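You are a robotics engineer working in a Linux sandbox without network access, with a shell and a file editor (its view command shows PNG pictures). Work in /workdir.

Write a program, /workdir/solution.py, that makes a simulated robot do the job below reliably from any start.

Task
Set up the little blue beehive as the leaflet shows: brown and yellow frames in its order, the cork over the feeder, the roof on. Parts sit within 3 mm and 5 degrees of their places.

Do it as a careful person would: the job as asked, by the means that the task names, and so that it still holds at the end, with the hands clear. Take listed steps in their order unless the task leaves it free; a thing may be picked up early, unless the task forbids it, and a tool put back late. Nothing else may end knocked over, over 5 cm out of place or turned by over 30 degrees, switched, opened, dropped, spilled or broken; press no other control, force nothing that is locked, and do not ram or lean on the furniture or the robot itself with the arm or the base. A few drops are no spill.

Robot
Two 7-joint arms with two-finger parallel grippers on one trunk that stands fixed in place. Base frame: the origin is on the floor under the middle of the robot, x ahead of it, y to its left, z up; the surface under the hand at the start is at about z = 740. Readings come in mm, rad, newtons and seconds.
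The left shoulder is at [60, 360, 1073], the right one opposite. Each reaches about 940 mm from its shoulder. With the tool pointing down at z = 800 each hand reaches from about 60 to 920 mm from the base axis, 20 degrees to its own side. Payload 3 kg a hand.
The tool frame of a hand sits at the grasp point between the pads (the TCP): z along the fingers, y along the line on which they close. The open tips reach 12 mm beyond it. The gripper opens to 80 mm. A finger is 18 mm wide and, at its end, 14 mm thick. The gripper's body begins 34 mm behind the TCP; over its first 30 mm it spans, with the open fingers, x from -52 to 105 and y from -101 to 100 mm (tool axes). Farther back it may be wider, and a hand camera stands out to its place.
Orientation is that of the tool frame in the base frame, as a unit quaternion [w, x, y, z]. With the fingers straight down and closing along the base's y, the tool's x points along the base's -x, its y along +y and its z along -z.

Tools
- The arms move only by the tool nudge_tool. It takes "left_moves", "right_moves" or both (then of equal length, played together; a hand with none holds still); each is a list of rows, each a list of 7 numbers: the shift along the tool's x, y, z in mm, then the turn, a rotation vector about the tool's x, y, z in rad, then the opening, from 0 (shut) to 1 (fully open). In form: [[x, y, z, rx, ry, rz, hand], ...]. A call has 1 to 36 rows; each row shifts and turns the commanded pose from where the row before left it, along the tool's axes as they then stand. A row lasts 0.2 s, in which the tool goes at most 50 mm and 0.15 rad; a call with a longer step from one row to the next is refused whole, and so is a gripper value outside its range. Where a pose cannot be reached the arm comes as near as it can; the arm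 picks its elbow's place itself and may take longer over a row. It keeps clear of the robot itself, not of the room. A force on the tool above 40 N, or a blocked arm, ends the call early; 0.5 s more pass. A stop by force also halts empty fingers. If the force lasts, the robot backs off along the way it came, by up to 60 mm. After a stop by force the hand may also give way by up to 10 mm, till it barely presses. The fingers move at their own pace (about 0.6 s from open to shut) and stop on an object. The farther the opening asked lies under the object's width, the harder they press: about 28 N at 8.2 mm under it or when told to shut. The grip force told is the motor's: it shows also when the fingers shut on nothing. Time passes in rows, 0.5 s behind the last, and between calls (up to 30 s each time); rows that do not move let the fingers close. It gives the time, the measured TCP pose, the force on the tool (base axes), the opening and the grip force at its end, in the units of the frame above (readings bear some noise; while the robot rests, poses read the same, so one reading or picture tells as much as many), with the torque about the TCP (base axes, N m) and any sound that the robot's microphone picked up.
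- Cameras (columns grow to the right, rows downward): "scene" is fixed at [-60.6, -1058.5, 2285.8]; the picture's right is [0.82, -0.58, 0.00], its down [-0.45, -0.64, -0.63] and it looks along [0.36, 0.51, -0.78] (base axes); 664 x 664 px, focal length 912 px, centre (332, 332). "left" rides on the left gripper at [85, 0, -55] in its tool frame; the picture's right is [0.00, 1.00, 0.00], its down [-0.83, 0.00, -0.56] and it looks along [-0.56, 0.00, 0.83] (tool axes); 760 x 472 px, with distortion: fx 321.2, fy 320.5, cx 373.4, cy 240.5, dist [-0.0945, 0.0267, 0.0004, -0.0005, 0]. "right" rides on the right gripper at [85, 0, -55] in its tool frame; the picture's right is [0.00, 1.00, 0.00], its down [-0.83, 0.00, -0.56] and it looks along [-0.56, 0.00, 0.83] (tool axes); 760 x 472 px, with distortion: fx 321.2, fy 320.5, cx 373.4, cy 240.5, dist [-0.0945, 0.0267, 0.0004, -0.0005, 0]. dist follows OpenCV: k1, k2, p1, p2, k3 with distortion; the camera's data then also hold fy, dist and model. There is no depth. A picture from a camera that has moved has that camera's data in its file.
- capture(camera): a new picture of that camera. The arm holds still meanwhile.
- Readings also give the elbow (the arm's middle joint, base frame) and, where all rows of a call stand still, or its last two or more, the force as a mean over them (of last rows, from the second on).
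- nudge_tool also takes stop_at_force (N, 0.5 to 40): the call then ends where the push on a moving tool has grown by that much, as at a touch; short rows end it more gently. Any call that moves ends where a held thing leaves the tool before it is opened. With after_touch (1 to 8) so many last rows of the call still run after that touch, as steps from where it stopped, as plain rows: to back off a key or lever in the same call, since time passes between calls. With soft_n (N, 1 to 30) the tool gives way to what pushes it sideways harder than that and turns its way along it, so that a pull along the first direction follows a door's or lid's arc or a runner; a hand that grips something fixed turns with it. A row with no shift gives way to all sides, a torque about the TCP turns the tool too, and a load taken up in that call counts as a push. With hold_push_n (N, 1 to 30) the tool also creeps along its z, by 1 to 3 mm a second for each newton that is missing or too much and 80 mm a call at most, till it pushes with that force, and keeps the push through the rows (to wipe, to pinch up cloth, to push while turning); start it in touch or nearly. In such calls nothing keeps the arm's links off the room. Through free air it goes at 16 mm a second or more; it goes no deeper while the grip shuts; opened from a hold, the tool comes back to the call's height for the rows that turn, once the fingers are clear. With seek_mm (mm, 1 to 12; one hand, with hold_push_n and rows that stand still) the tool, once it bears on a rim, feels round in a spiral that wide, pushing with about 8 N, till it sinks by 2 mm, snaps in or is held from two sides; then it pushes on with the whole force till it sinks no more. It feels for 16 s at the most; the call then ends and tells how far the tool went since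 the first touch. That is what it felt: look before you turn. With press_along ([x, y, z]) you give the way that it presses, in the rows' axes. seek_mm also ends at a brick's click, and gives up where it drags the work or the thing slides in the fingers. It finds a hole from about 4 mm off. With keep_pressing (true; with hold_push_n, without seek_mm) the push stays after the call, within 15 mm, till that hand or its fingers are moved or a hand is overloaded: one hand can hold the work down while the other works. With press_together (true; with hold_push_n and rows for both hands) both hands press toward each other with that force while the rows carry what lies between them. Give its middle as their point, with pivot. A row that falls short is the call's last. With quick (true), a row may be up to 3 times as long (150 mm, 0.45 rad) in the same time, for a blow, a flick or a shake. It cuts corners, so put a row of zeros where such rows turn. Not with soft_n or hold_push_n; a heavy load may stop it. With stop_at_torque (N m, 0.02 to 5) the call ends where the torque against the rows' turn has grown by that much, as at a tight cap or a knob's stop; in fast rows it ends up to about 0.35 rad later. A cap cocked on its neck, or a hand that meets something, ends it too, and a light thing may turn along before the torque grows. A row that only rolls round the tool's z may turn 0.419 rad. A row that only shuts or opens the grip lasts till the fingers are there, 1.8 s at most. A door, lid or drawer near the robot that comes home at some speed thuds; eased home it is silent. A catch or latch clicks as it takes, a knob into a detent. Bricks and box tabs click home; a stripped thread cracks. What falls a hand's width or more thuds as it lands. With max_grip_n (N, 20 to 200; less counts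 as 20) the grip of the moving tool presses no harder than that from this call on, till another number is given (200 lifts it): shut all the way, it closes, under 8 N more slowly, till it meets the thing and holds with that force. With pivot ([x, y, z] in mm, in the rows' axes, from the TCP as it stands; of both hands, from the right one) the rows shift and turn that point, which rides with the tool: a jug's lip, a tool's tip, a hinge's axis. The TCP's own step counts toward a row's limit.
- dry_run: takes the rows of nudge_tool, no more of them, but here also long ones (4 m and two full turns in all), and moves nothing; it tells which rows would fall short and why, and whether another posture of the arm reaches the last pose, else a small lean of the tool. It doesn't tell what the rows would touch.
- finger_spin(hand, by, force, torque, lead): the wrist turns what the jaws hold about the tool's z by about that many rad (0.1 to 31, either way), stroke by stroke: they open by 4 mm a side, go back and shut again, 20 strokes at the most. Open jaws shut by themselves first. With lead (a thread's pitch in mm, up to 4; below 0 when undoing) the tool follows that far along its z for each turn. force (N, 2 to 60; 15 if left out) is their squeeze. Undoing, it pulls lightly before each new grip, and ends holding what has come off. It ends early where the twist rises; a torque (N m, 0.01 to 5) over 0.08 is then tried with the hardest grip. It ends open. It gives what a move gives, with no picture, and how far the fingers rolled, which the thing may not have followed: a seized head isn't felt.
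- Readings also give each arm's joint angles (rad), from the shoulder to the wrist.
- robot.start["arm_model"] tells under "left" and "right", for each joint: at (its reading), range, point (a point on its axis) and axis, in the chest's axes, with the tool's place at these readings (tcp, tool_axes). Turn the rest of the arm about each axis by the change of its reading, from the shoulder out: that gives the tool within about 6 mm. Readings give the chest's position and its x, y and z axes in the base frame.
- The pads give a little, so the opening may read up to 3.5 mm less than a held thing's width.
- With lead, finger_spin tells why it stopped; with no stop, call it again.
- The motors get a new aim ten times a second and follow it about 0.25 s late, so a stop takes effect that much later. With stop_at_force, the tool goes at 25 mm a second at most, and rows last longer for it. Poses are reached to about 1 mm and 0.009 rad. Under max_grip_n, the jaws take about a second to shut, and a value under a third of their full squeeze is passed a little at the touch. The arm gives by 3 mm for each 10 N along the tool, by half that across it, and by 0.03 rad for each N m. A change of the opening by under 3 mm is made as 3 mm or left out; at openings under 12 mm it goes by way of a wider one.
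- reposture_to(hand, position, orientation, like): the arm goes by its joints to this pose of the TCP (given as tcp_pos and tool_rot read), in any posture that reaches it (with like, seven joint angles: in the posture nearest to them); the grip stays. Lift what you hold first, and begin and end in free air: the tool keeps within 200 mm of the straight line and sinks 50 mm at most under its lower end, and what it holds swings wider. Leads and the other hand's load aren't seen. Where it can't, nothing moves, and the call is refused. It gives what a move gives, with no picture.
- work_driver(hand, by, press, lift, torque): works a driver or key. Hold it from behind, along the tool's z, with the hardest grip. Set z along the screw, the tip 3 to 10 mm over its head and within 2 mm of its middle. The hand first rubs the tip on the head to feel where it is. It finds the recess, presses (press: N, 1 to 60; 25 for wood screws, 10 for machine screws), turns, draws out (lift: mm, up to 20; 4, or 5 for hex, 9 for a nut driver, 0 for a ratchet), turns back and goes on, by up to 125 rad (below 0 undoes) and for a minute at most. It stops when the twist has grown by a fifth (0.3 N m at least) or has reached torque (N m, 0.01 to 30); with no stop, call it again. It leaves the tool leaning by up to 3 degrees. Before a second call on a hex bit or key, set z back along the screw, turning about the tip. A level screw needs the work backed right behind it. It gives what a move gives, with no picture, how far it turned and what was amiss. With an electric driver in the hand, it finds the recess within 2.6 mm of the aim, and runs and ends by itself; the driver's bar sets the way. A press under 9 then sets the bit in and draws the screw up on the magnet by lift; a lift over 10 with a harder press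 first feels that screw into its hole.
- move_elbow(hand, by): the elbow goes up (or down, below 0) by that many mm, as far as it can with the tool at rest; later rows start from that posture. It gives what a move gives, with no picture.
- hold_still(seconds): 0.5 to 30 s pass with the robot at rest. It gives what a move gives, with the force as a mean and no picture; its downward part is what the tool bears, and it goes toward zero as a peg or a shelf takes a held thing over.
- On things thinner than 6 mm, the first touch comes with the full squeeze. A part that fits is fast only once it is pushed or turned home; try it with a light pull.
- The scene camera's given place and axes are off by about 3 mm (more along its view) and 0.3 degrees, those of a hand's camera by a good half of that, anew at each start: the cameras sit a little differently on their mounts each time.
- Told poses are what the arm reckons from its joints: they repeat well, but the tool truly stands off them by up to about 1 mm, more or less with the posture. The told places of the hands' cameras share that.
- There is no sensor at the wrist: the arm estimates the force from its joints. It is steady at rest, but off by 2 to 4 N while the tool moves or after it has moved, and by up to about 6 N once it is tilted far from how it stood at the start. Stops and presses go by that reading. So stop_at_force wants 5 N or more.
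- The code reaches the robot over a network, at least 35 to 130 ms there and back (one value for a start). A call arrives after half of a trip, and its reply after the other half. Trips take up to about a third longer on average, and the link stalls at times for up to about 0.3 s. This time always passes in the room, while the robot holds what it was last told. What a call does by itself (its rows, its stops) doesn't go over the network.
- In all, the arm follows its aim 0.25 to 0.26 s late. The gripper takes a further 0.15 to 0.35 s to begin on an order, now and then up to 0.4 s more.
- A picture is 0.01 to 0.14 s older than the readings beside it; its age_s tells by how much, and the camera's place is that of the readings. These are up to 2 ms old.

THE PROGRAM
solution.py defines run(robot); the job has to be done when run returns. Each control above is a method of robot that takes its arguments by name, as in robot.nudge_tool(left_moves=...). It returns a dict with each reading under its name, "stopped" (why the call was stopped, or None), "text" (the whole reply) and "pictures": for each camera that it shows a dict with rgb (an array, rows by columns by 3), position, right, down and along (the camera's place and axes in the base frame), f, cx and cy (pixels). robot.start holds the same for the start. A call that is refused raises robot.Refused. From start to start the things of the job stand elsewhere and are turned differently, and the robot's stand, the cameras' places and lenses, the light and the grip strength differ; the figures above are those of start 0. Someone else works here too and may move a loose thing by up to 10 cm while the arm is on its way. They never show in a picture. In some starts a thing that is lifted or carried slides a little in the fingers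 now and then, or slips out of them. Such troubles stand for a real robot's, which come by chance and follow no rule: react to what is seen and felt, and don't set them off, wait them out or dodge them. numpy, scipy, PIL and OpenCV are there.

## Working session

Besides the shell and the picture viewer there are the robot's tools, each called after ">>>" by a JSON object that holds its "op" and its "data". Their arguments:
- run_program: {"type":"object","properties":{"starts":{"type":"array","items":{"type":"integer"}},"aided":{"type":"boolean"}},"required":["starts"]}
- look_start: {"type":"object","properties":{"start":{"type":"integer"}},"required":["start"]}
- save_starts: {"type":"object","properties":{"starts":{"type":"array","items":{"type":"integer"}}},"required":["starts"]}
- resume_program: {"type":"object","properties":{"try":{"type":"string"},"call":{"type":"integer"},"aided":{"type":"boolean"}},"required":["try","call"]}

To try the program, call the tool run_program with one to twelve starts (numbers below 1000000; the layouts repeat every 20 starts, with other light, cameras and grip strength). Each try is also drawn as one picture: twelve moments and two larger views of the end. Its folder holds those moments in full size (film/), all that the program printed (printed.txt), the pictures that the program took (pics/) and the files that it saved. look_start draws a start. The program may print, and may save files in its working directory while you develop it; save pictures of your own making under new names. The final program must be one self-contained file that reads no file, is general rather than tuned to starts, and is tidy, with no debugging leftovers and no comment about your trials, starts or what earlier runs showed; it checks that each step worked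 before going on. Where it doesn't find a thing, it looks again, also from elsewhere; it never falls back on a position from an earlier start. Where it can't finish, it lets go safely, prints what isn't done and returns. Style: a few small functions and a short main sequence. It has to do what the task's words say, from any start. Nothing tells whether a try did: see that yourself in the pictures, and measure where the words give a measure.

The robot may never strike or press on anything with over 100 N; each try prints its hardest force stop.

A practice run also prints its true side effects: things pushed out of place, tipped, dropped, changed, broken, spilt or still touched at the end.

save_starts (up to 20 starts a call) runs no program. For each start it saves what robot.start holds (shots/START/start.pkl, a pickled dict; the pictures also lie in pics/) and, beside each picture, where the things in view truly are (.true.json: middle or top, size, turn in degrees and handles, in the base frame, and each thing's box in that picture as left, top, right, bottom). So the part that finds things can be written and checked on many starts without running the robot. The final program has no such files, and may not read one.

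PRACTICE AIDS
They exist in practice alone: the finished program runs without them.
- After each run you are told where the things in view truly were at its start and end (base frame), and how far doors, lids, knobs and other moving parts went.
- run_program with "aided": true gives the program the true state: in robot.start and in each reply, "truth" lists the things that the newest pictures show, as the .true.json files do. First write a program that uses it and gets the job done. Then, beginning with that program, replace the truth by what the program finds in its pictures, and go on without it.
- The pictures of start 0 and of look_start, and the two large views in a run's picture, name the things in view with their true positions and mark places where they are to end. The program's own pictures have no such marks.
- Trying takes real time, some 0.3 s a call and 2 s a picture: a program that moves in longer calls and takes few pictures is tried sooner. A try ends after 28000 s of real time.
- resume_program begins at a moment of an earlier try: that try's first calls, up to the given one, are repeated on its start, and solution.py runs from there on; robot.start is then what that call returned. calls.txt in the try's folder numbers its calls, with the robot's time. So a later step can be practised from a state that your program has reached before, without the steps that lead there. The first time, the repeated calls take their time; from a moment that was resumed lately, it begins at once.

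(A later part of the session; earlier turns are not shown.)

```bash
cd /workdir; cat src/a_geometry.py src/b_models.py
```

```text
"""Sets up the little blue mating hive as its leaflet shows.

Every part is a small solid model. It is found by fitting the model's edges to the pictures of the
hand cameras, taken with a grasp that is free both where it lies and where it goes, measured again
in the fingers, set down by feel and checked in its place. Lengths are in mm, angles in degrees,
and a pose is a 4 x 4 matrix.
"""
from collections import namedtuple
from contextlib import suppress
from functools import cached_property
from itertools import chain, islice, product

import cv2
import numpy as np
from scipy.spatial import ConvexHull
from scipy.spatial.transform import Rotation

X, Y, Z = np.eye(3)
HERE = np.eye(4)
TABLE, MAT = 740, 752


# ---------------------------------------------------------------- poses

def unit(v):
    return np.asarray(v, float) / np.linalg.norm(v, axis=-1, keepdims=True)


def pose(rotation=np.eye(3), position=(0, 0, 0)):
    result = np.eye(4)
    result[:3, :3], result[:3, 3] = rotation, position
    return result


def shift(x=0.0, y=0.0, z=0.0):
    return pose(position=(x, y, z))


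def turn(axis, degrees):
    return pose(Rotation.from_rotvec(unit(axis) * degrees, degrees=True).as_matrix())


def twist(steps):
    """The poses that shift by steps[..., :3] and turn by the rotation vectors steps[..., 3:]."""
    steps = np.asarray(steps, float)
    result = np.tile(np.eye(4), steps.shape[:-1] + (1, 1))
    turns = Rotation.from_rotvec(steps[..., 3:].reshape(-1, 3), degrees=True).as_matrix()
    result[..., :3, :3] = turns.reshape(steps.shape[:-1] + (3, 3))
    result[..., :3, 3] = steps[..., :3]
    return result


def untwist(a):
    return np.r_[a[:3, 3], Rotation.from_matrix(a[:3, :3]).as_rotvec(degrees=True)]


def inv(a):
    return np.linalg.inv(a)


def apply(a, points):
    return points @ np.swapaxes(a[..., :3, :3], -1, -2) + a[..., None, :3, 3]


def about(frame, motions):
    """Motions given along the axes of a frame, as motions in the room."""
    return frame @ motions @ inv(frame)


def gap(a, b):
    """The distance and the angle between two poses."""
    step = untwist(inv(a) @ b)
    return np.linalg.norm(step[:3]), np.linalg.norm(step[3:])


def angle(a, b):
    return np.degrees(np.arccos(np.clip(unit(a) @ unit(b), -1, 1)))


def swing(a, b):
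    """The shortest turn that takes direction a to direction b."""
    return pose(Rotation.align_vectors([b], [a])[0].as_matrix())


# ---------------------------------------------------------------- solids

def box(xs, ys, zs):
    """The corners of a box; a single number stands for a range from minus it to plus it."""
    return np.array(list(product(*[(-r, r) if np.isscalar(r) else r for r in (xs, ys, zs)])), float)


def rod(*rings, y=0.0):
    """The corners of an upright round solid through rings of (radius, height)."""
    angles = np.arange(32) * np.pi / 16
    return np.array([(r * np.cos(a), y + r * np.sin(a), z) for r, z in rings for a in angles])


def hull_edges(hull, spacing):
    """Points along the edges of a convex solid: rows of place, direction and both face normals."""
    rows = []
    for i, k in product(range(len(hull.simplices)), range(3)):
        j = hull.neighbors[i, k]
        first, second = hull.equations[[i, j], :3]
        if i < j and first @ second < 0.999:
            a, b = hull.points[np.delete(hull.simplices[i], k)]
            count = int(np.linalg.norm(b - a) / spacing + 0.618 * (3 * i + k) % 1)
            rows += [(a + (b - a) * (n + 0.5) / count, unit(b - a), first, second) for n in range(count)]
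    return np.reshape(rows, (-1, 4, 3))


class Shape:
    """A body made of convex solids. Marks (holes, slits) only add their top outline to its edges,
    and blanks only add to its bulk. Edges under the height `shaded` are lost in its own shadow."""

    def __init__(self, solids, marks=(), blanks=(), spacing=3.0, shaded=-np.inf):
        self.solids, self.spacing = [*solids, *blanks], spacing
        self.corners = np.vstack(self.solids)
        self.bounds = box(*zip(self.corners.min(0), self.corners.max(0)))
        self.middle = self.bounds.mean(0)
        self.radius = np.linalg.norm(self.corners - self.middle, axis=1).max()
        hulls = [ConvexHull(s) for s in self.solids]
        self.planes = [np.unique(h.equations.round(5), axis=0) for h in hulls]
        self.wire = np.vstack([np.vstack([h.points, h.points.mean(0), hull_edges(h, spacing)[:, 0]]) for h in hulls])
        edges = np.vstack([hull_edges(h, spacing) for h in hulls[:len(solids)]])
        filled = sum(self.distance(edges[:, 0] + 0.2 * (a * edges[:, 2] + b * edges[:, 3])) < 0
                     for a, b in product((-1, 1), repeat=2))
        outlines = [hull_edges(ConvexHull(m), spacing) for m in marks]
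        edges = edges[(filled % 2 == 1) & (edges[:, 0, 2] > shaded)]
        self.edges = np.vstack([edges, *[e[e[:, 2:, 2].max(1) > 0.99] for e in outlines]])

    def distance(self, points):
        """How far points lie outside the body (below 0: inside)."""
        return np.min([(points @ p[:, :3].T + p[:, 3]).max(-1) for p in self.planes], axis=0)

    def nearest(self, points, limit):
        """The least distance of any point from the body, if that is under limit."""
        close = points[(abs(points - self.middle) < self.bounds[-1] - self.middle + limit).all(1)]
        return self.distance(close).min(initial=limit)

    def hides(self, points, eye):
        """Which points the body hides from an eye."""
        hidden = np.zeros(len(points), bool)
        for p in self.planes:
            near, far = points @ p[:, :3].T + p[:, 3] + 0.15, p[:, :3] @ eye + p[:, 3] + 0.15
            cut = near / (near - far + 1e-9)
            enter = np.where(near > 0, np.where(far > 0, 2, cut), 0).max(1)
            leave = np.where((near <= 0) & (far > 0), cut, 1).min(1)
            hidden |= enter < leave
        return hidden


def clearance(bodies, others, limit=8.0):
    """The least distance, up to limit, from some (shape, pose) pairs to others and to the table."""
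    least = min(limit, *[apply(place, shape.corners)[:, 2].min() - TABLE for shape, place in bodies])
    for (a, first), (b, second) in product(bodies, others):
        between = inv(second) @ first
        if np.linalg.norm(apply(between, a.middle) - b.middle) < a.radius + b.radius + limit:
            least = min(least, b.nearest(apply(between, a.wire), limit), a.nearest(apply(inv(between), b.wire), limit))
    return least


# ---------------------------------------------------------------- the kit
# The hive's axes: origin under the middle of its body, entrance toward -x, feeder toward -y.

def pair(solid, axis):
    """A solid and its mirror image across an axis."""
    return [solid, solid * (1 - 2 * axis)]


HIVE = Shape(
    [box(69, 133, (0, 16)), *pair(box((59, 69), 133, (16, 119)), X), *pair(box(59, (119, 133), (16, 119)), Y),
     *pair(box((50, 59), 119, (16, 106)), X), box(50, (-71, -66), (16, 49)), box((-105, -69), 60, (0, 10)),
     *pair(box((-79, -76.5), (20, 34), (10, 55)), Y)],
    blanks=[*pair(rod((3, 119), (3, 130), (1.5, 133), y=126), Y), *pair(box((50, 59), (-74, 119), (106, 112)), X),
            *pair(box((-76.5, -69), (27, 34), (10, 55)), Y)], spacing=4, shaded=1)
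BOARD = Shape(
    [box(175, 470, (-12, 0)), box((-146, -112), (-373, -339), (0, 34)),
     *[box((x, x + 10), (-420, -350), (0, 20)) for x in (-74, -56)], *[box((-64, -56), (y, y + 8), (0, 20)) for y in (-420, -358)],
     *[box((x, x + 9), (-435, -195), (76, 88)) for x in (-9, 100)],
     *[box((x, x + 9), (y, y + 10), (0, 76)) for x in (-9, 100) for y in (-435, -205)]], spacing=8)
FEEDER = Shape([*pair(box(48, (19, 22), (0, 73)), Y), *pair(box((45, 48), 19, (0, 73)), X), box(45, 19, (0, 44))])
LID = Shape([box(48, 22.2, (5.6, 8)), box(5.9, 8.9, (8, 25))], blanks=[box(44, 18, (0, 5.6))],
            marks=[m for x in (15, 22, 29, 36) for m in pair(box((x - 1.5, x + 1.5), 14.5, (7, 8)), X)])
FRAME = Shape([box(58, 8, (82, 91)), *pair(box((39, 45.5), 6.3, (2, 82)), X), box(39, 6.3, (2, 6))],
              blanks=[box(39, 2, (6, 82))])
GATE = Shape([box(2.6, 25, (0, 92)), box((-19.5, -2.6), 12.7, (67, 91))])
CROWN = Shape([box(69, 133, (0, 8)), box(60, (-37, -23), (8, 29)), box(60, (61, 75), (8, 29))], shaded=1,
              marks=[rod((r, 0), (r, 8), y=y) for r, y in ((3.8, -126), (3.8, 126), (12.2, -90), (8.7, 22))])
CORK = Shape([rod((16.8, 8), (16.8, 22), (14.8, 24)), rod((9.5, 0), (11, 2), (11, 8))], spacing=2)
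PLUG = Shape([rod((12.5, 30), (12.5, 44), (10.7, 46)), rod((7.5, 22), (7.5, 30)), rod((3, 0), (5, 6), (5, 22))], spacing=2)
ROOF = Shape([box(79.6, 143.8, (35, 43)), *pair(box((72, 79.6), 143.8, (0, 35)), X), *pair(box(72, (136, 143.8), (0, 35)), Y),
              box(10.6, 49.5, (43, 62))], shaded=1)

FINGER = Shape([box(9, (0, 14), (-6, 12)), np.vstack([box(9.5, (0, 15), (-6, -5)), box(10.5, (8, 27), (-42, -34))])])
PALM = Shape([np.vstack([box(17, 97, (-36, -35)), box(21, 103, (-60, -48)), box(31, 101, (-100, -88))]),
              rod((47, -100), (55, -260)), box((-53, -25), 16, (-98, -53))], spacing=6)
CAMERA = Shape([box((68, 106), 16, (-82, -42)), box((20, 70), 8, (-105, -62))], spacing=6)

# Ranges of hue, saturation and value.
ANY = (0, 360), (0, 1), (0, 1)
GREEN = (65, 150), (0.25, 1), (0.06, 1)
PALE = (0, 360), (0, 0.35), (0.3, 1)
BROWN = (-10, 33), (0.15, 1), (0.04, 1)
YELLOW = (30, 70), (0.25, 1), (0.15, 1)
ORANGE = (2, 24), (0.4, 1), (0.35, 1)
WOOD = (22, 65), (0.1, 0.75), (0.2, 1)
RED = (-20, 10), (0.25, 1), (0.15, 1)

RACK_SLOTS = np.array([shift(50, -215 - 40 * k, 5.5) for k in range(6)])
BROWN_SLOTS, YELLOW_SLOTS = (69, 7, -24), (100, 38, -55)

Grip = namedtuple("Grip", "pose width cost")


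def hand_bodies(tool, opening):
    """The fingers, the palm and the camera as (shape, pose) pairs."""
    return [*[(FINGER, tool @ turn(Z, side) @ shift(y=opening / 2)) for side in (0, 180)], (PALM, tool), (CAMERA, tool)]


def pinches(points, across, width, leans, depth=9, toward=-Z, cost=0.0):
    """Grips that close along an axis, with the finger tips depth beyond any of some points."""
    for point, lean, side in product(points, leans, (1, -1)):
        along = turn(across, lean)[:3, :3] @ toward
        axes = np.c_[np.cross(side * across, along), side * across, along]
        yield Grip(pose(axes, point + (depth - 12) * along), width, cost + min(abs(lean), 30) / 50)


class Thing:
    """Something on the table, and where it was last seen. It looks the same after each of its
    turns, and may be found upright or in one of its other rests."""

    def __init__(self, name, shape, colour, turns=1, rests=()):
        self.name, self.shape, self.colour, self.rests = name, shape, colour, np.array([HERE, *rests])
        self.turns = [turn(Z, 360 * k / turns) for k in range(turns)]
        self.round = turns > 2
        self.play = np.repeat([4, np.degrees(4 / shape.radius)], 3)
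        self.place, self.base, self.fitted = None, None, False

    @property
    def middle(self):
        return apply(self.place, self.shape.middle)[0]

    @property
    def heights(self):
        return apply(self.place, self.shape.corners)[:, 2]

    def goes(self, base, seat, stops, *grips, slack=2.2, tolerance=3.2):
        """Makes this a part with a seat on a base. On its way down it is aimed anew at each stop, and
        it has caught on something if it stays more than slack too high. It may be seen to sit
        tolerance beside its seat."""
        self.base, self.seat, self.stops = base, shift(*seat), [shift(*stop) for stop in stops]
        self.slack, self.tolerance = slack, tolerance
        aloft, self.grips = shift(z=2 * TABLE), []
        for grip in chain(*grips):
            room = clearance(hand_bodies(aloft @ grip.pose, grip.width + 9), [(self.shape, aloft)], 4)
            if room > 0.5:
                self.grips.append(grip._replace(cost=grip.cost + (4 - room) / 2))
        return self


def unpack(hive):
    """The parts in the leaflet's order."""
    slight, wide, round_about = range(-20, 21, 10), range(-35, 36, 7), range(0, 360, 15)
    on_edge, on_end, upside_down = turn(X, 90), turn(Y, 90), turn(Y, 180)
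    feeder = Thing("feeder", FEEDER, GREEN, 2, [on_edge, on_end, upside_down]).goes(
        hive, (0, -95, 16), [(0, 0, 120), (0, 0, 40)],
        pinches([(x, 20.5, 71) for x in (-30, 30)], Y, 3, wide),
        pinches([(x, 20.5, 74) for x in (-32, 0, 32)], Y, 3, wide, depth=8, cost=1),
        pinches([(38, 0, 10), (38, 0, 30), (0, 0, 10)], Y, 44, range(45, 271, 15), depth=5, cost=3),
        pinches([(0, 10, 36.7)], Z, 73.5, range(-45, 46, 15), depth=5, toward=-Y, cost=3), slack=4, tolerance=2.2)
    lid = Thing("feeder lid", LID, PALE, 2, [turn(Y, 158), turn(X, 128)]).goes(
        feeder, (0, 0, 68), [(0, 0, 50), (0, 0, 12)],
        pinches([(0, 0, 21)], X, 12, slight), pinches([(0, 0, 21)], Y, 18, slight, cost=0.5),
        pinches([(25, 0, 6.5), (0, 0, 6.5)], Y, 44, range(90, 271, 15), depth=4, cost=3))
    frames = [Thing(name, FRAME, colour, 2, [on_edge]).goes(
        hive, (0, y, 25.3), [(0, 0, 110), (0, 0, 18)],
        *[pinches([(57.5, 0, 86.5)], Z, 9, range(-30, 31, 15), depth=4, toward=s * Y, cost=3) for s in (1, -1)],
        *[pinches([(x, 0, 91)], Y, 16, [lean], depth=depth - abs(lean) / 7, cost=x / 20 + (7 - depth) / 4)
          for x, depth, lean in product((0, 15, 30), (7, 5), wide)], slack=3.5)
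        for name, colour, slots in (("brown frame", BROWN, BROWN_SLOTS), ("yellow frame", YELLOW, YELLOW_SLOTS))
        for y in slots]
    lying = [turn(Y, -78), turn(Y, -55), on_end, turn(Y, -90) @ turn(Z, 65), turn(Y, -90) @ turn(Z, -65)]
    gate = Thing("entrance gate", GATE, ORANGE, 1, lying).goes(
        hive, (-73, 0, 12), [(-10, 0, 60), (0, 0, 50)],
        pinches([(x, 0, 82) for x in (-15.5, -17.5)], Y, 25, [0]), pinches([(-15, 0, 80)], Y, 25, range(-135, 0, 15), depth=7),
        pinches([(0, 0, z) for z in (25, 40, 55, 70)], Y, 50, round_about, depth=4),
        pinches([(0, 0, z) for z in (12, 35)], Y, 50, [-90], depth=1.2, cost=3),
        *[pinches([(0, 0, z) for z in (55, 70, 84)], turn(Z, roll)[:3, 1], 50, range(60, 136, 15), depth=6, cost=5)
          for roll in (-12, 12)],
        *[pinches([(0, 22 * s, z) for z in (20, 40)], X, 6, range(-45, 46, 15), toward=-s * Y) for s in (1, -1)],
        slack=5)
    crown = Thing("crown board", CROWN, WOOD).goes(
        hive, (0, 0, 119), [(0, 0, 40), (0, 0, 19)],
        pinches([(0, -30, 22)], Y, 14, slight), pinches([(0, 68, 22)], Y, 14, slight, cost=6), slack=3.5)
    cork = Thing("cork", CORK, WOOD, 12, [on_end, upside_down]).goes(
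        crown, (0, -90, 0), [(0, 0, 35), (0, 0, 13)], pinches([(0, 0, 20)], Y, 34, slight),
        pinches([(0, 0, 10)], Y, 34, range(75, 286, 15), depth=4))
    plug = Thing("queen cell plug", PLUG, RED, 12, [turn(Y, 82), upside_down]).goes(
        crown, (0, 22, -22), [(0, 0, 40), (0, 0, 13)], pinches([(0, 0, 42)], Y, 25, slight),
        pinches([(0, 0, 19)], Y, 15, range(75, 286, 15), depth=5))
    roof = Thing("roof", ROOF, PALE, 2).goes(
        hive, (0, 0, 114), [(0, 0, 60), (0, 0, 42)], pinches([(0, 0, 57)], X, 22, slight), slack=4, tolerance=2.2)
    return [feeder, lid, *frames, gate, crown, cork, plug, roof]
```

```bash
cd /workdir; cat src/c_vision.py
```

```text
# ---------------------------------------------------------------- seeing

def sample(image, pixels):
    """The values of an image at any array of pixels; 0 beyond its border."""
    flat = pixels.reshape(-1, 2).astype(np.float32)
    grid = np.resize(flat, (len(flat) // 1024 + 1, 1024, 2))
    values = cv2.remap(image, grid, None, cv2.INTER_LINEAR)
    return values.reshape(-1, *image.shape[2:])[:len(flat)].reshape(pixels.shape[:-1] + image.shape[2:])


def clarity(gx, gy, nx, ny):
    """How clearly, from 0 to 1, colour slopes (gx, gy) show an edge with the normal (nx, ny)."""
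    across, along = (np.sqrt(np.einsum("...c,...c", g, g)) for g in (gx * nx + gy * ny, gx * ny - gy * nx))
    strength = np.maximum(across - 1.5 * along, 0)
    return strength / (strength + 0.04)


class View:
    """One picture of a hand camera. Bodies are the (shape, pose) pairs that rode with the hand."""

    def __init__(self, picture, mount=HERE, bodies=()):
        axes = Rotation.from_matrix(np.c_[picture["right"], picture["down"], picture["along"]])
        self.told = pose(axes.as_matrix(), picture["position"])
        self.camera = self.told @ mount
        self.focus = np.array([picture["f"], picture.get("fy", picture["f"])])
        self.centre = np.array([picture["cx"], picture["cy"]])
        self.size = np.array(picture["rgb"].shape[1::-1])
        self.lens = picture.get("dist", np.zeros(5))
        self.bodies = list(bodies)
        self.rgb = cv2.GaussianBlur(np.float32(picture["rgb"]), (0, 0), 0.8)
        self.hsv = cv2.cvtColor(self.rgb / 255, cv2.COLOR_RGB2HSV)
        self.slopes = [cv2.Sobel(np.log(self.rgb + 40), -1, dx, 1 - dx, scale=1 / 8) for dx in (1, 0)]

    def keep_changes(self, old):
        """Makes searches pass over whatever looks as it did in an older view from the same place."""
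        before = old.rgb * np.median((self.rgb + 1) / (old.rgb + 1), axis=(0, 1))
        expected = np.clip(self.rgb, *[bound(before, np.ones((7, 7))) for bound in (cv2.erode, cv2.dilate)])
        changed = abs(np.log((self.rgb + 20) / (expected + 20))).max(-1) > 0.12
        changed = cv2.dilate(cv2.erode(np.float32(changed), np.ones((3, 3))), np.ones((11, 11)))
        self.edges_by_direction *= changed[..., None]
        return self

    def project(self, points):
        local = (points - self.camera[:3, 3]) @ self.camera[:3, :3]
        flat = np.clip(local[..., :2] / np.maximum(local[..., 2:], 1), -2, 2)
        x, y = flat[..., 0], flat[..., 1]
        k1, k2, p1, p2, k3 = self.lens
        r = x * x + y * y
        gain = 1 + r * (k1 + r * (k2 + r * k3)) + 2 * p1 * y + 2 * p2 * x
        return np.stack([x * gain + p2 * r, y * gain + p1 * r], -1) * self.focus + self.centre

    def covers(self, pixels):
        return ((pixels > 4) & (pixels < self.size - 5)).all(-1)

    def outline(self, points, directions):
        """The pixels of edge points and the picture's normals to their edges."""
        pixels = self.project(points)
        return pixels, unit((self.project(points + 0.5 * directions) - pixels)[..., ::-1] * (1, -1) + 1e-9)

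    def facing(self, edges, places):
        """What share of each edge's length is turned to the camera, for one pose or an array of them."""
        points, directions, first, second = edges.transpose(1, 0, 2)
        sight = unit((inv(places) @ self.camera)[..., None, :3, 3] - points)
        a, b = (first * sight).sum(-1) > 0, (second * sight).sum(-1) > 0
        return np.where((first * second).sum(-1) < 0.8, a | b, a != b) * np.sqrt(1.001 - (directions * sight).sum(-1) ** 2)

    def edges_of(self, shape, place, others=()):
        """The edge points of a shape that show in this view, and their directions, in the shape's axes."""
        points = apply(place, shape.edges[:, 0])
        seen = (self.facing(shape.edges, place) > 0.25) & self.covers(self.project(points))
        for body, at in [(shape, place), *others, *self.bodies]:
            seen[seen] = ~body.hides(apply(inv(at), points[seen]), (inv(at) @ self.camera)[:3, 3])
        return shape.edges[seen, 0], shape.edges[seen, 1]

    def nearest_edges(self, pixels, normals, reach):
        """For each pixel, the offset along its normal to the likeliest edge, and that edge's clarity."""
        offsets = np.arange(-reach - 0.5, reach + 0.6, 0.5)
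        line = pixels[:, None] + offsets[:, None] * normals[:, None]
        lines = line + np.multiply.outer((-1.2, 0, 1.2), normals[:, None, ::-1] * (1, -1))
        profile = clarity(*(sample(s, lines) for s in self.slopes), *normals.T[:, :, None, None]).mean(0)
        before, here, after = profile[:, :-2], profile[:, 1:-1], profile[:, 2:]
        peaks = here * (here >= before) * (here > after)
        best = np.arange(len(pixels)), (peaks * np.exp(-(offsets[1:-1] / reach) ** 2)).argmax(1)
        fine = (after - before)[best] / np.maximum((2 * here - before - after)[best], 1e-6) / 4
        return offsets[1:-1][best[1]] + np.clip(fine, -0.25, 0.25), peaks[best]

    def tinted(self, colour):
        """A weight that is 1 at and beside the pixels of a colour (ranges of hue, saturation and value)."""
        low, high = np.transpose(colour)
        inside = ((self.hsv[..., 0] - low[0]) % 360 <= high[0] - low[0]) & (
            (self.hsv[..., 1:] >= low[1:]) & (self.hsv[..., 1:] <= high[1:])).all(-1)
        return 0.4 + 0.6 * cv2.dilate(cv2.erode(np.float32(inside), np.ones((3, 3))), np.ones((9, 9)))

    @cached_property
    def edges_by_direction(self):
        normals = np.float32([(np.cos(a), np.sin(a)) for a in np.arange(8) * np.pi / 8])
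        return np.dstack([clarity(*self.slopes, nx, ny) for nx, ny in normals])

    def pixels_per_mm(self, points):
        return self.focus[0] / np.median(np.linalg.norm(points - self.camera[:3, 3], axis=-1))

    def bustle(self, thing, points, others):
        """How many edges of a thing's colour, and of no other known thing, lie around each point."""
        edges = self.edges_by_direction.max(-1) * self.tinted(thing.colour) ** 4
        for shape, place in [*others, *self.bodies]:
            for corners in (apply(place, solid) for solid in shape.solids):
                if corners[:, 2].max() > MAT + 4:
                    cv2.fillConvexPoly(edges, cv2.convexHull(np.int32(self.project(corners))), 0)
        blur = 0.4 * thing.shape.radius * self.pixels_per_mm(points)
        around = cv2.GaussianBlur(edges, (0, 0), blur) * cv2.GaussianBlur(self.tinted(thing.colour), (0, 0), blur) ** 6
        return sample(around, self.project(points))

    def rough_judge(self, thing, blur, count):
        """A quick score for arrays of poses, from some edge points that may be off by blur pixels."""
        maps = self.edges_by_direction * self.tinted(thing.colour)[..., None]
        maps = cv2.GaussianBlur(cv2.dilate(maps, np.ones((2 * round(blur / 2) + 1,) * 2)), (0, 0), blur / 2)
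        maps -= 0.6 * maps.mean(-1, keepdims=True)
        edges = RANDOM.permutation(thing.shape.edges)[:count]

        def judge(places):
            pixels, normals = self.outline(apply(places, edges[:, 0]), edges[:, 1] @ places[..., :3, :3].mT)
            column, row = np.moveaxis(np.clip(pixels.round().astype(int), 0, self.size - 1), -1, 0)
            direction = np.round(np.arctan2(normals[..., 1], normals[..., 0]) * 8 / np.pi).astype(int) % 8
            return ((maps[row, column, direction] - 0.08) * self.covers(pixels) * self.facing(edges, places)).sum(-1)
        return judge


NUDGES = twist(0.01 * np.eye(6))
RANDOM = np.random.default_rng(0)
GLIMPSE = 60  # an outline shorter than this tells nothing
STILL_THERE, FOUND, BEYOND_DOUBT = 0.26, 0.33, 0.4  # the least qualities of matches


class Match(namedtuple("Match", "place borne shown")):
    """A pose of a thing, with the length of its outline that should show and that the views bear out."""

    evidence = property(lambda self: self.borne - 0.25 * self.shown)
    quality = property(lambda self: self.borne / (self.shown + 15))


def best_of(matches):
    return max(matches, key=lambda match: match.evidence)


def edge_equations(view, place, edges, motions, reach):
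    """Weighted linear equations for how much of each small motion brings edge points onto the picture's edges."""
    points = apply(place, edges[0])
    pixels, normals = view.outline(points, edges[1] @ place[:3, :3].T)
    offsets, strengths = view.nearest_edges(pixels, normals, reach)
    rates = ((view.project(apply(motions, points)) - pixels) * normals).sum(-1).T / 0.01
    return np.c_[rates, offsets] * (strengths / np.sqrt(1 + (offsets / (0.25 * reach)) ** 2))[:, None]


def solve(equations):
    rows = np.vstack(equations)
    return np.linalg.lstsq(rows[:, :-1], rows[:, -1], rcond=None)[0]


def fit(shape, start, views, others, spread, frame):
    """The pose near start at which a shape's edges lie on those of the views. Spread tells, for the
    three shifts and the three turns along the axes of a frame, how far off start may be."""
    total, place, stiffness = np.zeros(6), start, 1.5 / np.maximum(spread, 0.01)
    for reach in (6, 4, 2.5, 2):
        seen = [view.edges_of(shape, place, others) for view in views]
        for _ in range(2):
            equations = [edge_equations(view, place, edges, about(frame, NUDGES), reach)
                         for view, edges in zip(views, seen) if len(edges[0])]
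            total += solve([*equations, np.c_[np.diag(stiffness), -stiffness * total]])
            place = about(frame, twist(total)) @ start
    return place


def rate(thing, place, views, others):
    """The match of a thing at a pose. Edges of one direction alone count for nothing."""
    totals = np.zeros(2)
    for view in views:
        points, directions = view.edges_of(thing.shape, place, others)
        if len(points):
            points, directions = apply(place, points), directions @ place[:3, :3].T
            lengths = thing.shape.spacing * np.linalg.norm(np.cross(directions, unit(points - view.camera[:3, 3])), axis=1)
            pixels, normals = view.outline(points, directions)
            offsets, strengths = view.nearest_edges(pixels, normals, 2)
            borne = strengths * np.exp(-(offsets / 1.5) ** 2) * sample(view.tinted(thing.colour), pixels)
            totals += [2 * np.sqrt(abs(np.linalg.det(normals.T * lengths * w @ normals))) for w in (borne, 1)]
    return Match(place, *totals)


def distinct(thing, places, scores, count, apart):
    """The best few poses, leaving out those that put the thing nearly where a better one does."""
    places, kept = places[np.argsort(-scores)[:60 * count]], []
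    marks = thing.shape.bounds * (Z if thing.round else 1)
    while len(places) and len(kept) < count:
        kept.append(places[0])
        places = places[np.linalg.norm(apply(places, marks) - apply(places[0], marks), axis=-1).max(1) > apart]
    return np.array(kept)


def roam(thing, guesses, views, spread, frame):
    """A few poses that roughly explain the views, got by letting the best guesses wander."""
    def judge(blur, count):
        judges = [v.rough_judge(thing, min(blur * v.pixels_per_mm(guesses[:, :3, 3]), 12), count) for v in views]
        return lambda places: sum(j(places) for j in judges)

    score, count = judge(6, 80), 42 if len(guesses) > 2000 else 14
    scores = np.hstack([score(some) for some in np.array_split(guesses, len(guesses) // 1000 + 1)])
    places = distinct(thing, guesses, scores, count, 8)
    for blur, size in ((4, 1.0), (2, 0.4)):
        score = judge(blur, 140)
        for _ in range(4):
            steps = twist(RANDOM.normal(size=(len(places), 30, 6)) * spread * np.linspace(0, size, 30)[:, None])
            tries = places[:, None] @ steps if frame is None else about(frame, steps) @ places[:, None]
            places = tries[np.arange(len(places)), score(tries).argmax(1)]
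        places = distinct(thing, places, score(places), count * blur // 14 + 1, 4)
    return places


def plausible(thing, place, others):
    """1 for a thing that rests on something; less if it floats or sinks in, and 0 if it is a known thing of its kind."""
    middle = apply(place, thing.shape.middle)
    if any(shape is thing.shape and np.linalg.norm(apply(at, shape.middle) - middle) < 10 for shape, at in others):
        return 0
    sunk = np.any([shape.distance(apply(inv(at) @ place, thing.shape.wire)) < -2.5 for shape, at in others], axis=0)
    return np.exp(-max(0, abs(clearance([(thing.shape, place)], others, 20)) - 3) / 8 - 5 * sunk.mean())


def recognise(thing, guesses, views, others, spread, frame=None, resting=False):
    """The best match of a thing in the views; the first guess is also tried as it is. Spread is
    along the axes of a frame, or the thing's own. A resting thing has to touch something."""
    matches = []
    for start in (guesses[0], *roam(thing, guesses, views, spread, frame)):
        place = fit(thing.shape, start, views, others, spread, start if frame is None else frame)
        match = rate(thing, place, views, others)
        matches.append(match._replace(borne=match.borne * plausible(thing, place, others)) if resting else match)
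    return best_of(matches)


def track(thing, views, others, spread, frame=None, drops=()):
    """The match of a thing near where it was, or lower by any of some drops. If that is poor it is
    sought farther off, in the ways in which it is loose. It counts as moved only if that suits the
    views clearly better."""
    def refit(start, play):
        axes = start if frame is None else frame
        match = rate(thing, fit(thing.shape, start, views, others, play, axes), views, others)
        strayed = untwist(about(inv(axes), match.place @ inv(start))) / spread
        return match._replace(borne=match.borne * np.exp(-strayed @ strayed / 25))

    def better(old, new):
        return new if new.evidence > max(old.evidence, 0) + 0.06 * old.shown + 3 else old

    match = better(refit(thing.place, spread / 8), best_of(refit(shift(z=-drop) @ thing.place, spread) for drop in (0, *drops)))
    if match.quality < FOUND and match.shown > GLIMPSE:
        loose = spread * (spread > 1)
        far = recognise(thing, jitter(match.place, 4 * loose, frame, 800), views, others, loose, frame)
        if far.quality > BEYOND_DOUBT:
            return better(match, far)
    return match


def jitter(place, spread, frame=None, count=400):
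    """Guesses around a pose, beginning with the pose itself."""
    steps = twist(RANDOM.normal(size=(count, 6)) * spread * np.linspace(0, 2, count)[:, None])
    return about(place if frame is None else frame, steps) @ place


def busy_spots(thing, views, others, low, high, count):
    """Places for a thing's middle between two corners, most of them where its colour has many edges."""
    spots = RANDOM.uniform(low, high, size=(5 * count, 3))
    weights = sum(np.sqrt(view.bustle(thing, spots, others)) for view in views) ** 3.5 + 1e-15
    return RANDOM.choice(spots, count, p=weights / weights.sum())


def scatter(thing, rest, views, others, area):
    """Guesses of a thing at rest on the table or the mat, between two corners (x, y)."""
    count = int(np.clip(np.prod(area[1] - area[0]) / 3, 1500, 20000))
    places = twist(np.outer(RANDOM.uniform(0, 360, count), np.eye(6)[5])) @ rest @ shift(*-thing.shape.middle)
    height = -apply(places[0], thing.shape.corners)[:, 2].min()
    places[:, :3, 3] += busy_spots(thing, views, others, [*area[0], TABLE + height], [*area[1], MAT + 2 + height], count)
    return places


def search(thing, views, others, area):
    """The best match of a thing at rest in an area. Its other rests are tried unless it is plainly upright."""
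    matches = []
    for rest in thing.rests:
        guesses = scatter(thing, rest, views, others, np.array(area, float))
        matches.append(recognise(thing, guesses, views, others, thing.play, resting=True))
        if matches[0].quality > 0.6 and matches[0].shown > 500:
            break
    return best_of(matches)


def hunt(thing, views, others, count=30000):
    """The best match of a thing that may have tumbled into any pose near where it was."""
    (low, high), alike = around(thing, 180), [other for other in others if other[0] is thing.shape]
    turns = RANDOM.normal(size=(count, 6)) * RANDOM.exponential(40, (count, 1)) * (0, 0, 0, 1, 1, 1)
    guesses = twist(turns) @ shift(*-thing.middle) @ thing.place
    guesses[:, :3, 3] += busy_spots(thing, views, alike, [*low, TABLE], [*high, 920], count)
    for size in (3, 1.5, 0):
        match = recognise(thing, guesses, views, others, thing.play, resting=True)
        guesses = jitter(match.place, size * thing.play, count=3000)
    return match


def around(thing, distance):
    return thing.middle[:2] - distance, thing.middle[:2] + distance


def calibrate(hive, views, others):
    """How a camera truly sits on its mount, and the hive's pose, from views of it with different wrist turns."""
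    start = shift(*hive[:2, 3], MAT) @ turn(Z, untwist(hive)[5])
    total, stiffness = np.zeros(12), 1.5 / np.array([5, 5, 0.2, 0.05, 0.05, 3, 2, 2, 2, 0.4, 0.4, 0.4])
    for reach in (8, 8, 6, 6, 4, 4, 3, 3, 2, 2, 2, 2):
        hive, equations = start @ twist(total[:6]), [np.c_[np.diag(stiffness), -stiffness * total]]
        for view in views:
            view.camera = view.told @ twist(total[6:])
            motions = np.vstack([about(hive, NUDGES), about(view.camera, inv(NUDGES))])
            equations.append(edge_equations(view, hive, view.edges_of(HIVE, hive, others), motions, reach))
        total += solve(equations)
    return twist(total[6:]), hive
```

```bash
cd /workdir; cat src/d_arm.py src/e_plan.py
```

```text
# ---------------------------------------------------------------- the arms

DOWN = turn(Y, 180)
LENS = np.array([85.0, 0.0, -55.0])
TRAVEL_HEIGHT, CLEAR_HEIGHT = 1005, 915
REACH = 705
APPROACH = shift(z=-35)


class Trouble(Exception):
    """A step went wrong; the message tells how."""


def raised(tool, height=TRAVEL_HEIGHT):
    return shift(z=max(0, height - tool[2, 3])) @ tool


class Arm:
    def __init__(self, robot, name):
        self.robot, self.name, self.reading = robot, name, robot.start
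        self.side = 1 if name == "left" else -1
        chest = np.array(robot.start["chest position"])
        self.shoulder = chest + np.array(robot.start["arm_model"][name]["point"][0]) @ robot.start["chest axes"]
        self.opening, self.mount = 80.0, HERE
        self.home, self.posture = shift(470, 600 * self.side, 1100) @ DOWN, robot.start[name + "_joint angles"]

    @property
    def tool(self):
        rotation = Rotation.from_quat(np.roll(self.reading[self.name + "_tool_rot"], -1))
        return pose(rotation.as_matrix(), self.reading[self.name + "_tcp_pos"])

    @property
    def width(self):
        return self.reading[self.name + "_grip_width"]

    @property
    def parked(self):
        return gap(self.tool, self.home)[0] < 30

    def bearing(self, position):
        return np.degrees(np.arctan2(*(position[:2] - self.shoulder[:2])[::-1]))

    def wrist(self, tool):
        """The tool's yaw at which the wrist is in the middle of its range, and how far it is turned from there."""
        middle = self.bearing(tool[:3, 3]) - 45 * self.side
        yaw = untwist(swing(tool[:3, 2], -Z) @ tool @ DOWN)[5]
        return middle, (yaw - middle + 180) % 360 - 180

    def stretch(self, tool):
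        """How far the wrist's centre is from the shoulder, here or at the height of travel."""
        offsets = [(inv(t)[:3] @ np.r_[self.shoulder, 1]) for t in (tool, raised(tool))]
        return max(np.hypot(np.hypot(x, y) - 88, z + 207) for x, y, z in offsets)

    def strain(self, tool):
        """How awkward a pose is for the arm; 0 at best."""
        return ((angle(tool[:3, 2], -Z) / 25) ** 2 + (self.wrist(tool)[1] / 100) ** 4
                + (max(0, self.stretch(tool) - REACH + 40) / 30) ** 2)

    def eased(self, tool, pivot):
        """A pose leaned about a pivot just enough to be in reach."""
        axis = np.cross(pivot - self.shoulder, Z)
        leaned = (about(shift(*pivot), turn(axis, lean)) @ tool for lean in range(0, 40, 2))
        return next((t for t in leaned if self.stretch(t) < REACH), tool)

    def vantage(self, target, height, yaw, slant=28):
        """A tool pose at a height from which the camera sees a target slant degrees off the vertical."""
        back = (height - LENS[2] - target[2]) * np.tan(np.radians(slant)) - LENS[0]
        return self.eased(shift(*target[:2], height) @ turn(Z, self.bearing(target) + yaw) @ shift(-back) @ DOWN, target)

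    def rows(self, goals, pace, swivel=7):
        """Rows through the goals, at most pace mm and swivel degrees each, that keep the wrist in its range."""
        path = [self.tool]
        for goal in goals:
            a, b = (np.r_[t[:3, 3], untwist(swing(-Z, t[:3, 2]))[3:5], sum(self.wrist(t))] for t in (path[-1], goal))
            count = int(max(np.linalg.norm((b - a)[:3]) / pace, np.linalg.norm((b - a)[3:]) / swivel)) + 1
            path += [twist([*c[:5], 0]) @ turn(Z, c[5]) @ DOWN for c in np.linspace(a, b, count + 1)[1:]]
        steps = [untwist(inv(a) @ b) for a, b in zip(path, path[1:])]
        return [[*s[:3].tolist(), *np.radians(s[3:]).tolist(), self.opening / 80] for s in steps]

    def route(self, goal):
        return raised(self.tool), raised(goal), goal

    def reaches(self, goal):
        reply = self.robot.dry_run(**{self.name + "_moves": self.rows(self.route(goal), 150, 40)})
        return "short" not in reply["text"]

    def move(self, *goals, pace=40, touch=None, press=None):
        """Goes through some poses, and tells whether it got there. With touch it stops where it meets
        that force; with press it keeps pushing along the fingers with that force."""
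        options = {name: force for name, force in (("stop_at_force", touch), ("hold_push_n", press)) if force}
        rows = self.rows(goals, pace) + self.rows([self.tool], pace)
        for first in range(0, len(rows), 36):
            self.reading = self.robot.nudge_tool(**{self.name + "_moves": rows[first:first + 36]}, **options)
            if self.reading["stopped"] or "out of reach" in self.reading["text"]:
                break
        return not self.reading["stopped"] and gap(self.tool, goals[-1])[0] < 10

    def unwind(self):
        """Brings the joints back to an easy posture, high over the table."""
        self.move(raised(self.tool, 1100))
        self.reading = self.robot.reposture_to(
            hand=self.name, position=self.reading[self.name + "_tcp_pos"],
            orientation=self.reading[self.name + "_tool_rot"], like=self.posture)

    def travel(self, goal):
        """Goes up, across and down; slowly and by feel where things may be in the way."""
        clear = raised(goal, CLEAR_HEIGHT)
        arrived = self.move(*self.route(clear))
        if not arrived and not self.reading["stopped"]:
            self.unwind()
            arrived = self.move(*self.route(clear))
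        if not arrived or clear[2, 3] > goal[2, 3] and not self.move(clear, goal, touch=12):
            raise Trouble(f"the {self.name} arm stopped short ({self.reading['stopped'] or 'out of reach'})")

    def grip(self, opening):
        self.opening = min(opening, 80)
        self.reading = self.robot.nudge_tool(**{self.name + "_moves": self.rows([self.tool] * 2, 1)})

    def release(self):
        self.grip(max(self.width + 6, 13))
        self.move(self.tool @ APPROACH, touch=20)

    def look(self):
        picture = self.robot.capture(camera=self.name)["pictures"][self.name]
        return View(picture, self.mount, hand_bodies(self.tool, self.width)[:3])


# ---------------------------------------------------------------- choosing grips

MEETING = shift(520, 0, 1030)

Hold = namedtuple("Hold", "cost arm grip turned tool rise")
Plan = namedtuple("Plan", "cost pick put relay")


def opening_for(grip, margin):
    return np.clip(grip.width + 2 * margin, 13, 80)


def holds(arms, part, place, skew):
    """The ways to hold a part that is at a place, the easiest first. To get in reach the tool may be
    skew degrees off the grip; it then stays back by what its lower finger dips too much."""
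    ways = []
    for arm, grip, turned in product(arms, part.grips, part.turns):
        ideal = place @ turned @ grip.pose
        if angle(ideal[:3, 2], -Z) < 55:
            tool = arm.eased(ideal, ideal[:3, 3])
            if gap(tool, ideal)[1] < skew + 1 and arm.stretch(tool) < REACH:
                dip = abs(tool[:3, 1] @ ideal[:3, 2]) * (grip.width / 2 + 18)
                tool = tool @ shift(z=min(0, 4 - dip))
                ways.append(Hold(grip.cost + arm.strain(tool) + gap(tool, ideal)[1], arm, grip, turned, tool, 0))
    return sorted(ways, key=lambda way: way.cost)


def fit_to_pick(hold, others):
    """A hold with the cost of a tight spot added; None if the open hand has no room. The fingers
    may stop a little short, or come at a thin plate askew, since it lines up between them."""
    opening = opening_for(hold.grip, 4.5)
    for roll, short in product((0, 14, -14) if hold.grip.width < 7 else (0,), (0, 1.2, 2.4)):
        tool = hold.tool @ about(shift(z=8), turn(X, roll)) @ shift(z=-short)
        room = clearance(hand_bodies(tool, opening) + hand_bodies(tool @ APPROACH, opening), others)
        if room > 1:
            return hold._replace(cost=hold.cost + (8 - room) ** 2 / 6 + abs(roll) + 3 * short, tool=tool)
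    return None


def free_picks(picks, others):
    return sorted(islice(filter(None, (fit_to_pick(hold, others) for hold in picks)), 40), key=lambda hold: hold.cost)


def fit_to_put(hold, others):
    """A hold with the least rise over the seat at which the fingers can open; None if that is too high."""
    rise = 0
    while rise < 14:
        room = clearance(hand_bodies(shift(z=rise) @ hold.tool, opening_for(hold.grip, 2.5)), others, 4)
        if room > 0.9:
            return hold._replace(cost=hold.cost + (rise / 6) ** 2 + (4 - room) / 4, rise=rise)
        rise += max(1, int(1 - room))
    return None


def direct_plans(picks, puts, others):
    """Plans in which one hand carries the part all the way."""
    pairs = [(a, b) for a, b in product(picks, puts) if a.arm is b.arm and a.grip is b.grip]
    for a, b in sorted(pairs, key=lambda both: both[0].cost + both[1].cost)[:200]:
        if (pick := fit_to_pick(a, others)) and (put := fit_to_put(b, others)):
            yield Plan(pick.cost + put.cost, pick, put, None)


def meeting(giver, first, second):
    """The part's pose for a handover between two grips on it: the hands meet in a V."""
    up, across = -unit(first[:3, 2] + second[:3, 2]), giver.side * unit(second[:3, 2] - first[:3, 2])
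    return MEETING @ inv(pose(np.c_[np.cross(across, up), across, up], (first + second)[:3, 3] / 2))


def relay_plans(part, picks, puts, others):
    """Plans in which the part changes hands; their relay is the taking hand's hold."""
    picks = free_picks(picks, others)
    puts = list(islice(filter(None, (fit_to_put(hold, others) for hold in puts)), 40))
    plans = []
    for pick, put, turned in product(picks, puts, part.turns[::len(part.turns) // 4 + 1]):
        first, second = pick.grip.pose, turned @ put.grip.pose
        if pick.arm is not put.arm and 65 < angle(first[:3, 2], second[:3, 2]) < 140:
            place = meeting(pick.arm, first, second)
            relay = put._replace(turned=turned, tool=place @ second)
            strain = pick.arm.strain(place @ first) + put.arm.strain(relay.tool)
            plans.append(Plan(pick.cost + put.cost + strain / 3 + 12, pick, put, relay))
    for plan in sorted(plans, key=lambda plan: plan.cost):
        giving, taking = (hand_bodies(t, opening_for(hold.grip, 4.5))
                          for t, hold in ((giving_pose(plan), plan.pick), (plan.relay.tool, plan.put)))
        if clearance(giving, taking) > 4:
            yield plan


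def giving_pose(plan):
    return plan.relay.tool @ inv(plan.relay.turned @ plan.relay.grip.pose) @ plan.pick.grip.pose


def plans(arms, part, place, others):
    """Ways to bring a part from a place to its seat: the best direct ones, then those with a handover."""
    picks, puts = holds(arms, part, place, 14), holds(arms, part, part.base.place @ part.seat, 0)
    for some in (direct_plans(picks, puts, others), relay_plans(part, picks, puts, others)):
        yield from sorted(islice(some, 40), key=lambda plan: plan.cost)


def elbow_room(spot, others):
    """How far it is from a spot to the nearest thing that stands on the table; tall ones count as nearer."""
    points = np.vstack([apply(place, shape.wire) for shape, place in others])
    points = points[points[:, 2] > MAT + 4]
    return (np.linalg.norm(points[:, :2] - spot[:2], axis=1) - 0.6 * (points[:, 2] - MAT)).min()


def drags(arms, part, others):
    """Ways to slide a part into the open under the shut finger tips: (arm, tool pose, shift)."""
    columns = np.vstack([part.middle, (part.middle + apply(part.place, part.shape.bounds)) / 2])[:, None] + np.outer(range(60, -30, -1), Z)
    spots = [column[inside.argmax()] for column, inside in zip(columns, part.shape.distance(apply(inv(part.place), columns)) < 0)
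             if inside.any()]
    ways = [length * turn(Z, heading)[:3, 0] for length in (30, 60, 90) for heading in range(0, 360, 15)]
    ways = [way for way in sorted(ways, key=lambda way: way[0] / 10 - elbow_room(part.middle + way, others))
            if clearance([(part.shape, shift(*way[:2] * share, 6) @ part.place) for share in (0.2, 0.6, 1)], others) > -1]
    ways[:8] = sorted(ways[:8], key=lambda way: not any(plans(arms, part, shift(*way) @ part.place, others)))
    for way, spot, arm, yaw in product(ways, spots, arms, range(0, 360, 15)):
        tool = shift(*spot + 15 * Z) @ turn(Z, yaw) @ DOWN
        if arm.strain(tool) < 2 and clearance(hand_bodies(tool, 0) + hand_bodies(shift(*way) @ tool, 0), others) > 2:
            yield arm, tool, way


def clear_spot(arm, part, board, others):
    """A pose in which an arm can lay the part in its hand on the bare table in front of the board."""
    def cost(move):
        return arm.strain(move @ arm.tool) - min(elbow_room(apply(move, part.middle)[0], others), 200) / 20

    height = part.middle[2] - part.heights.min()
    spots = apply(board, np.linspace((-200 - part.shape.radius, -250, 0), (-200 - part.shape.radius, 250, 0), 11))
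    return min((shift(*spot[:2], TABLE + height) @ turn(Z, yaw) @ shift(*-part.middle)
                for spot in spots for yaw in range(0, 360, 30)), key=cost) @ part.place
```

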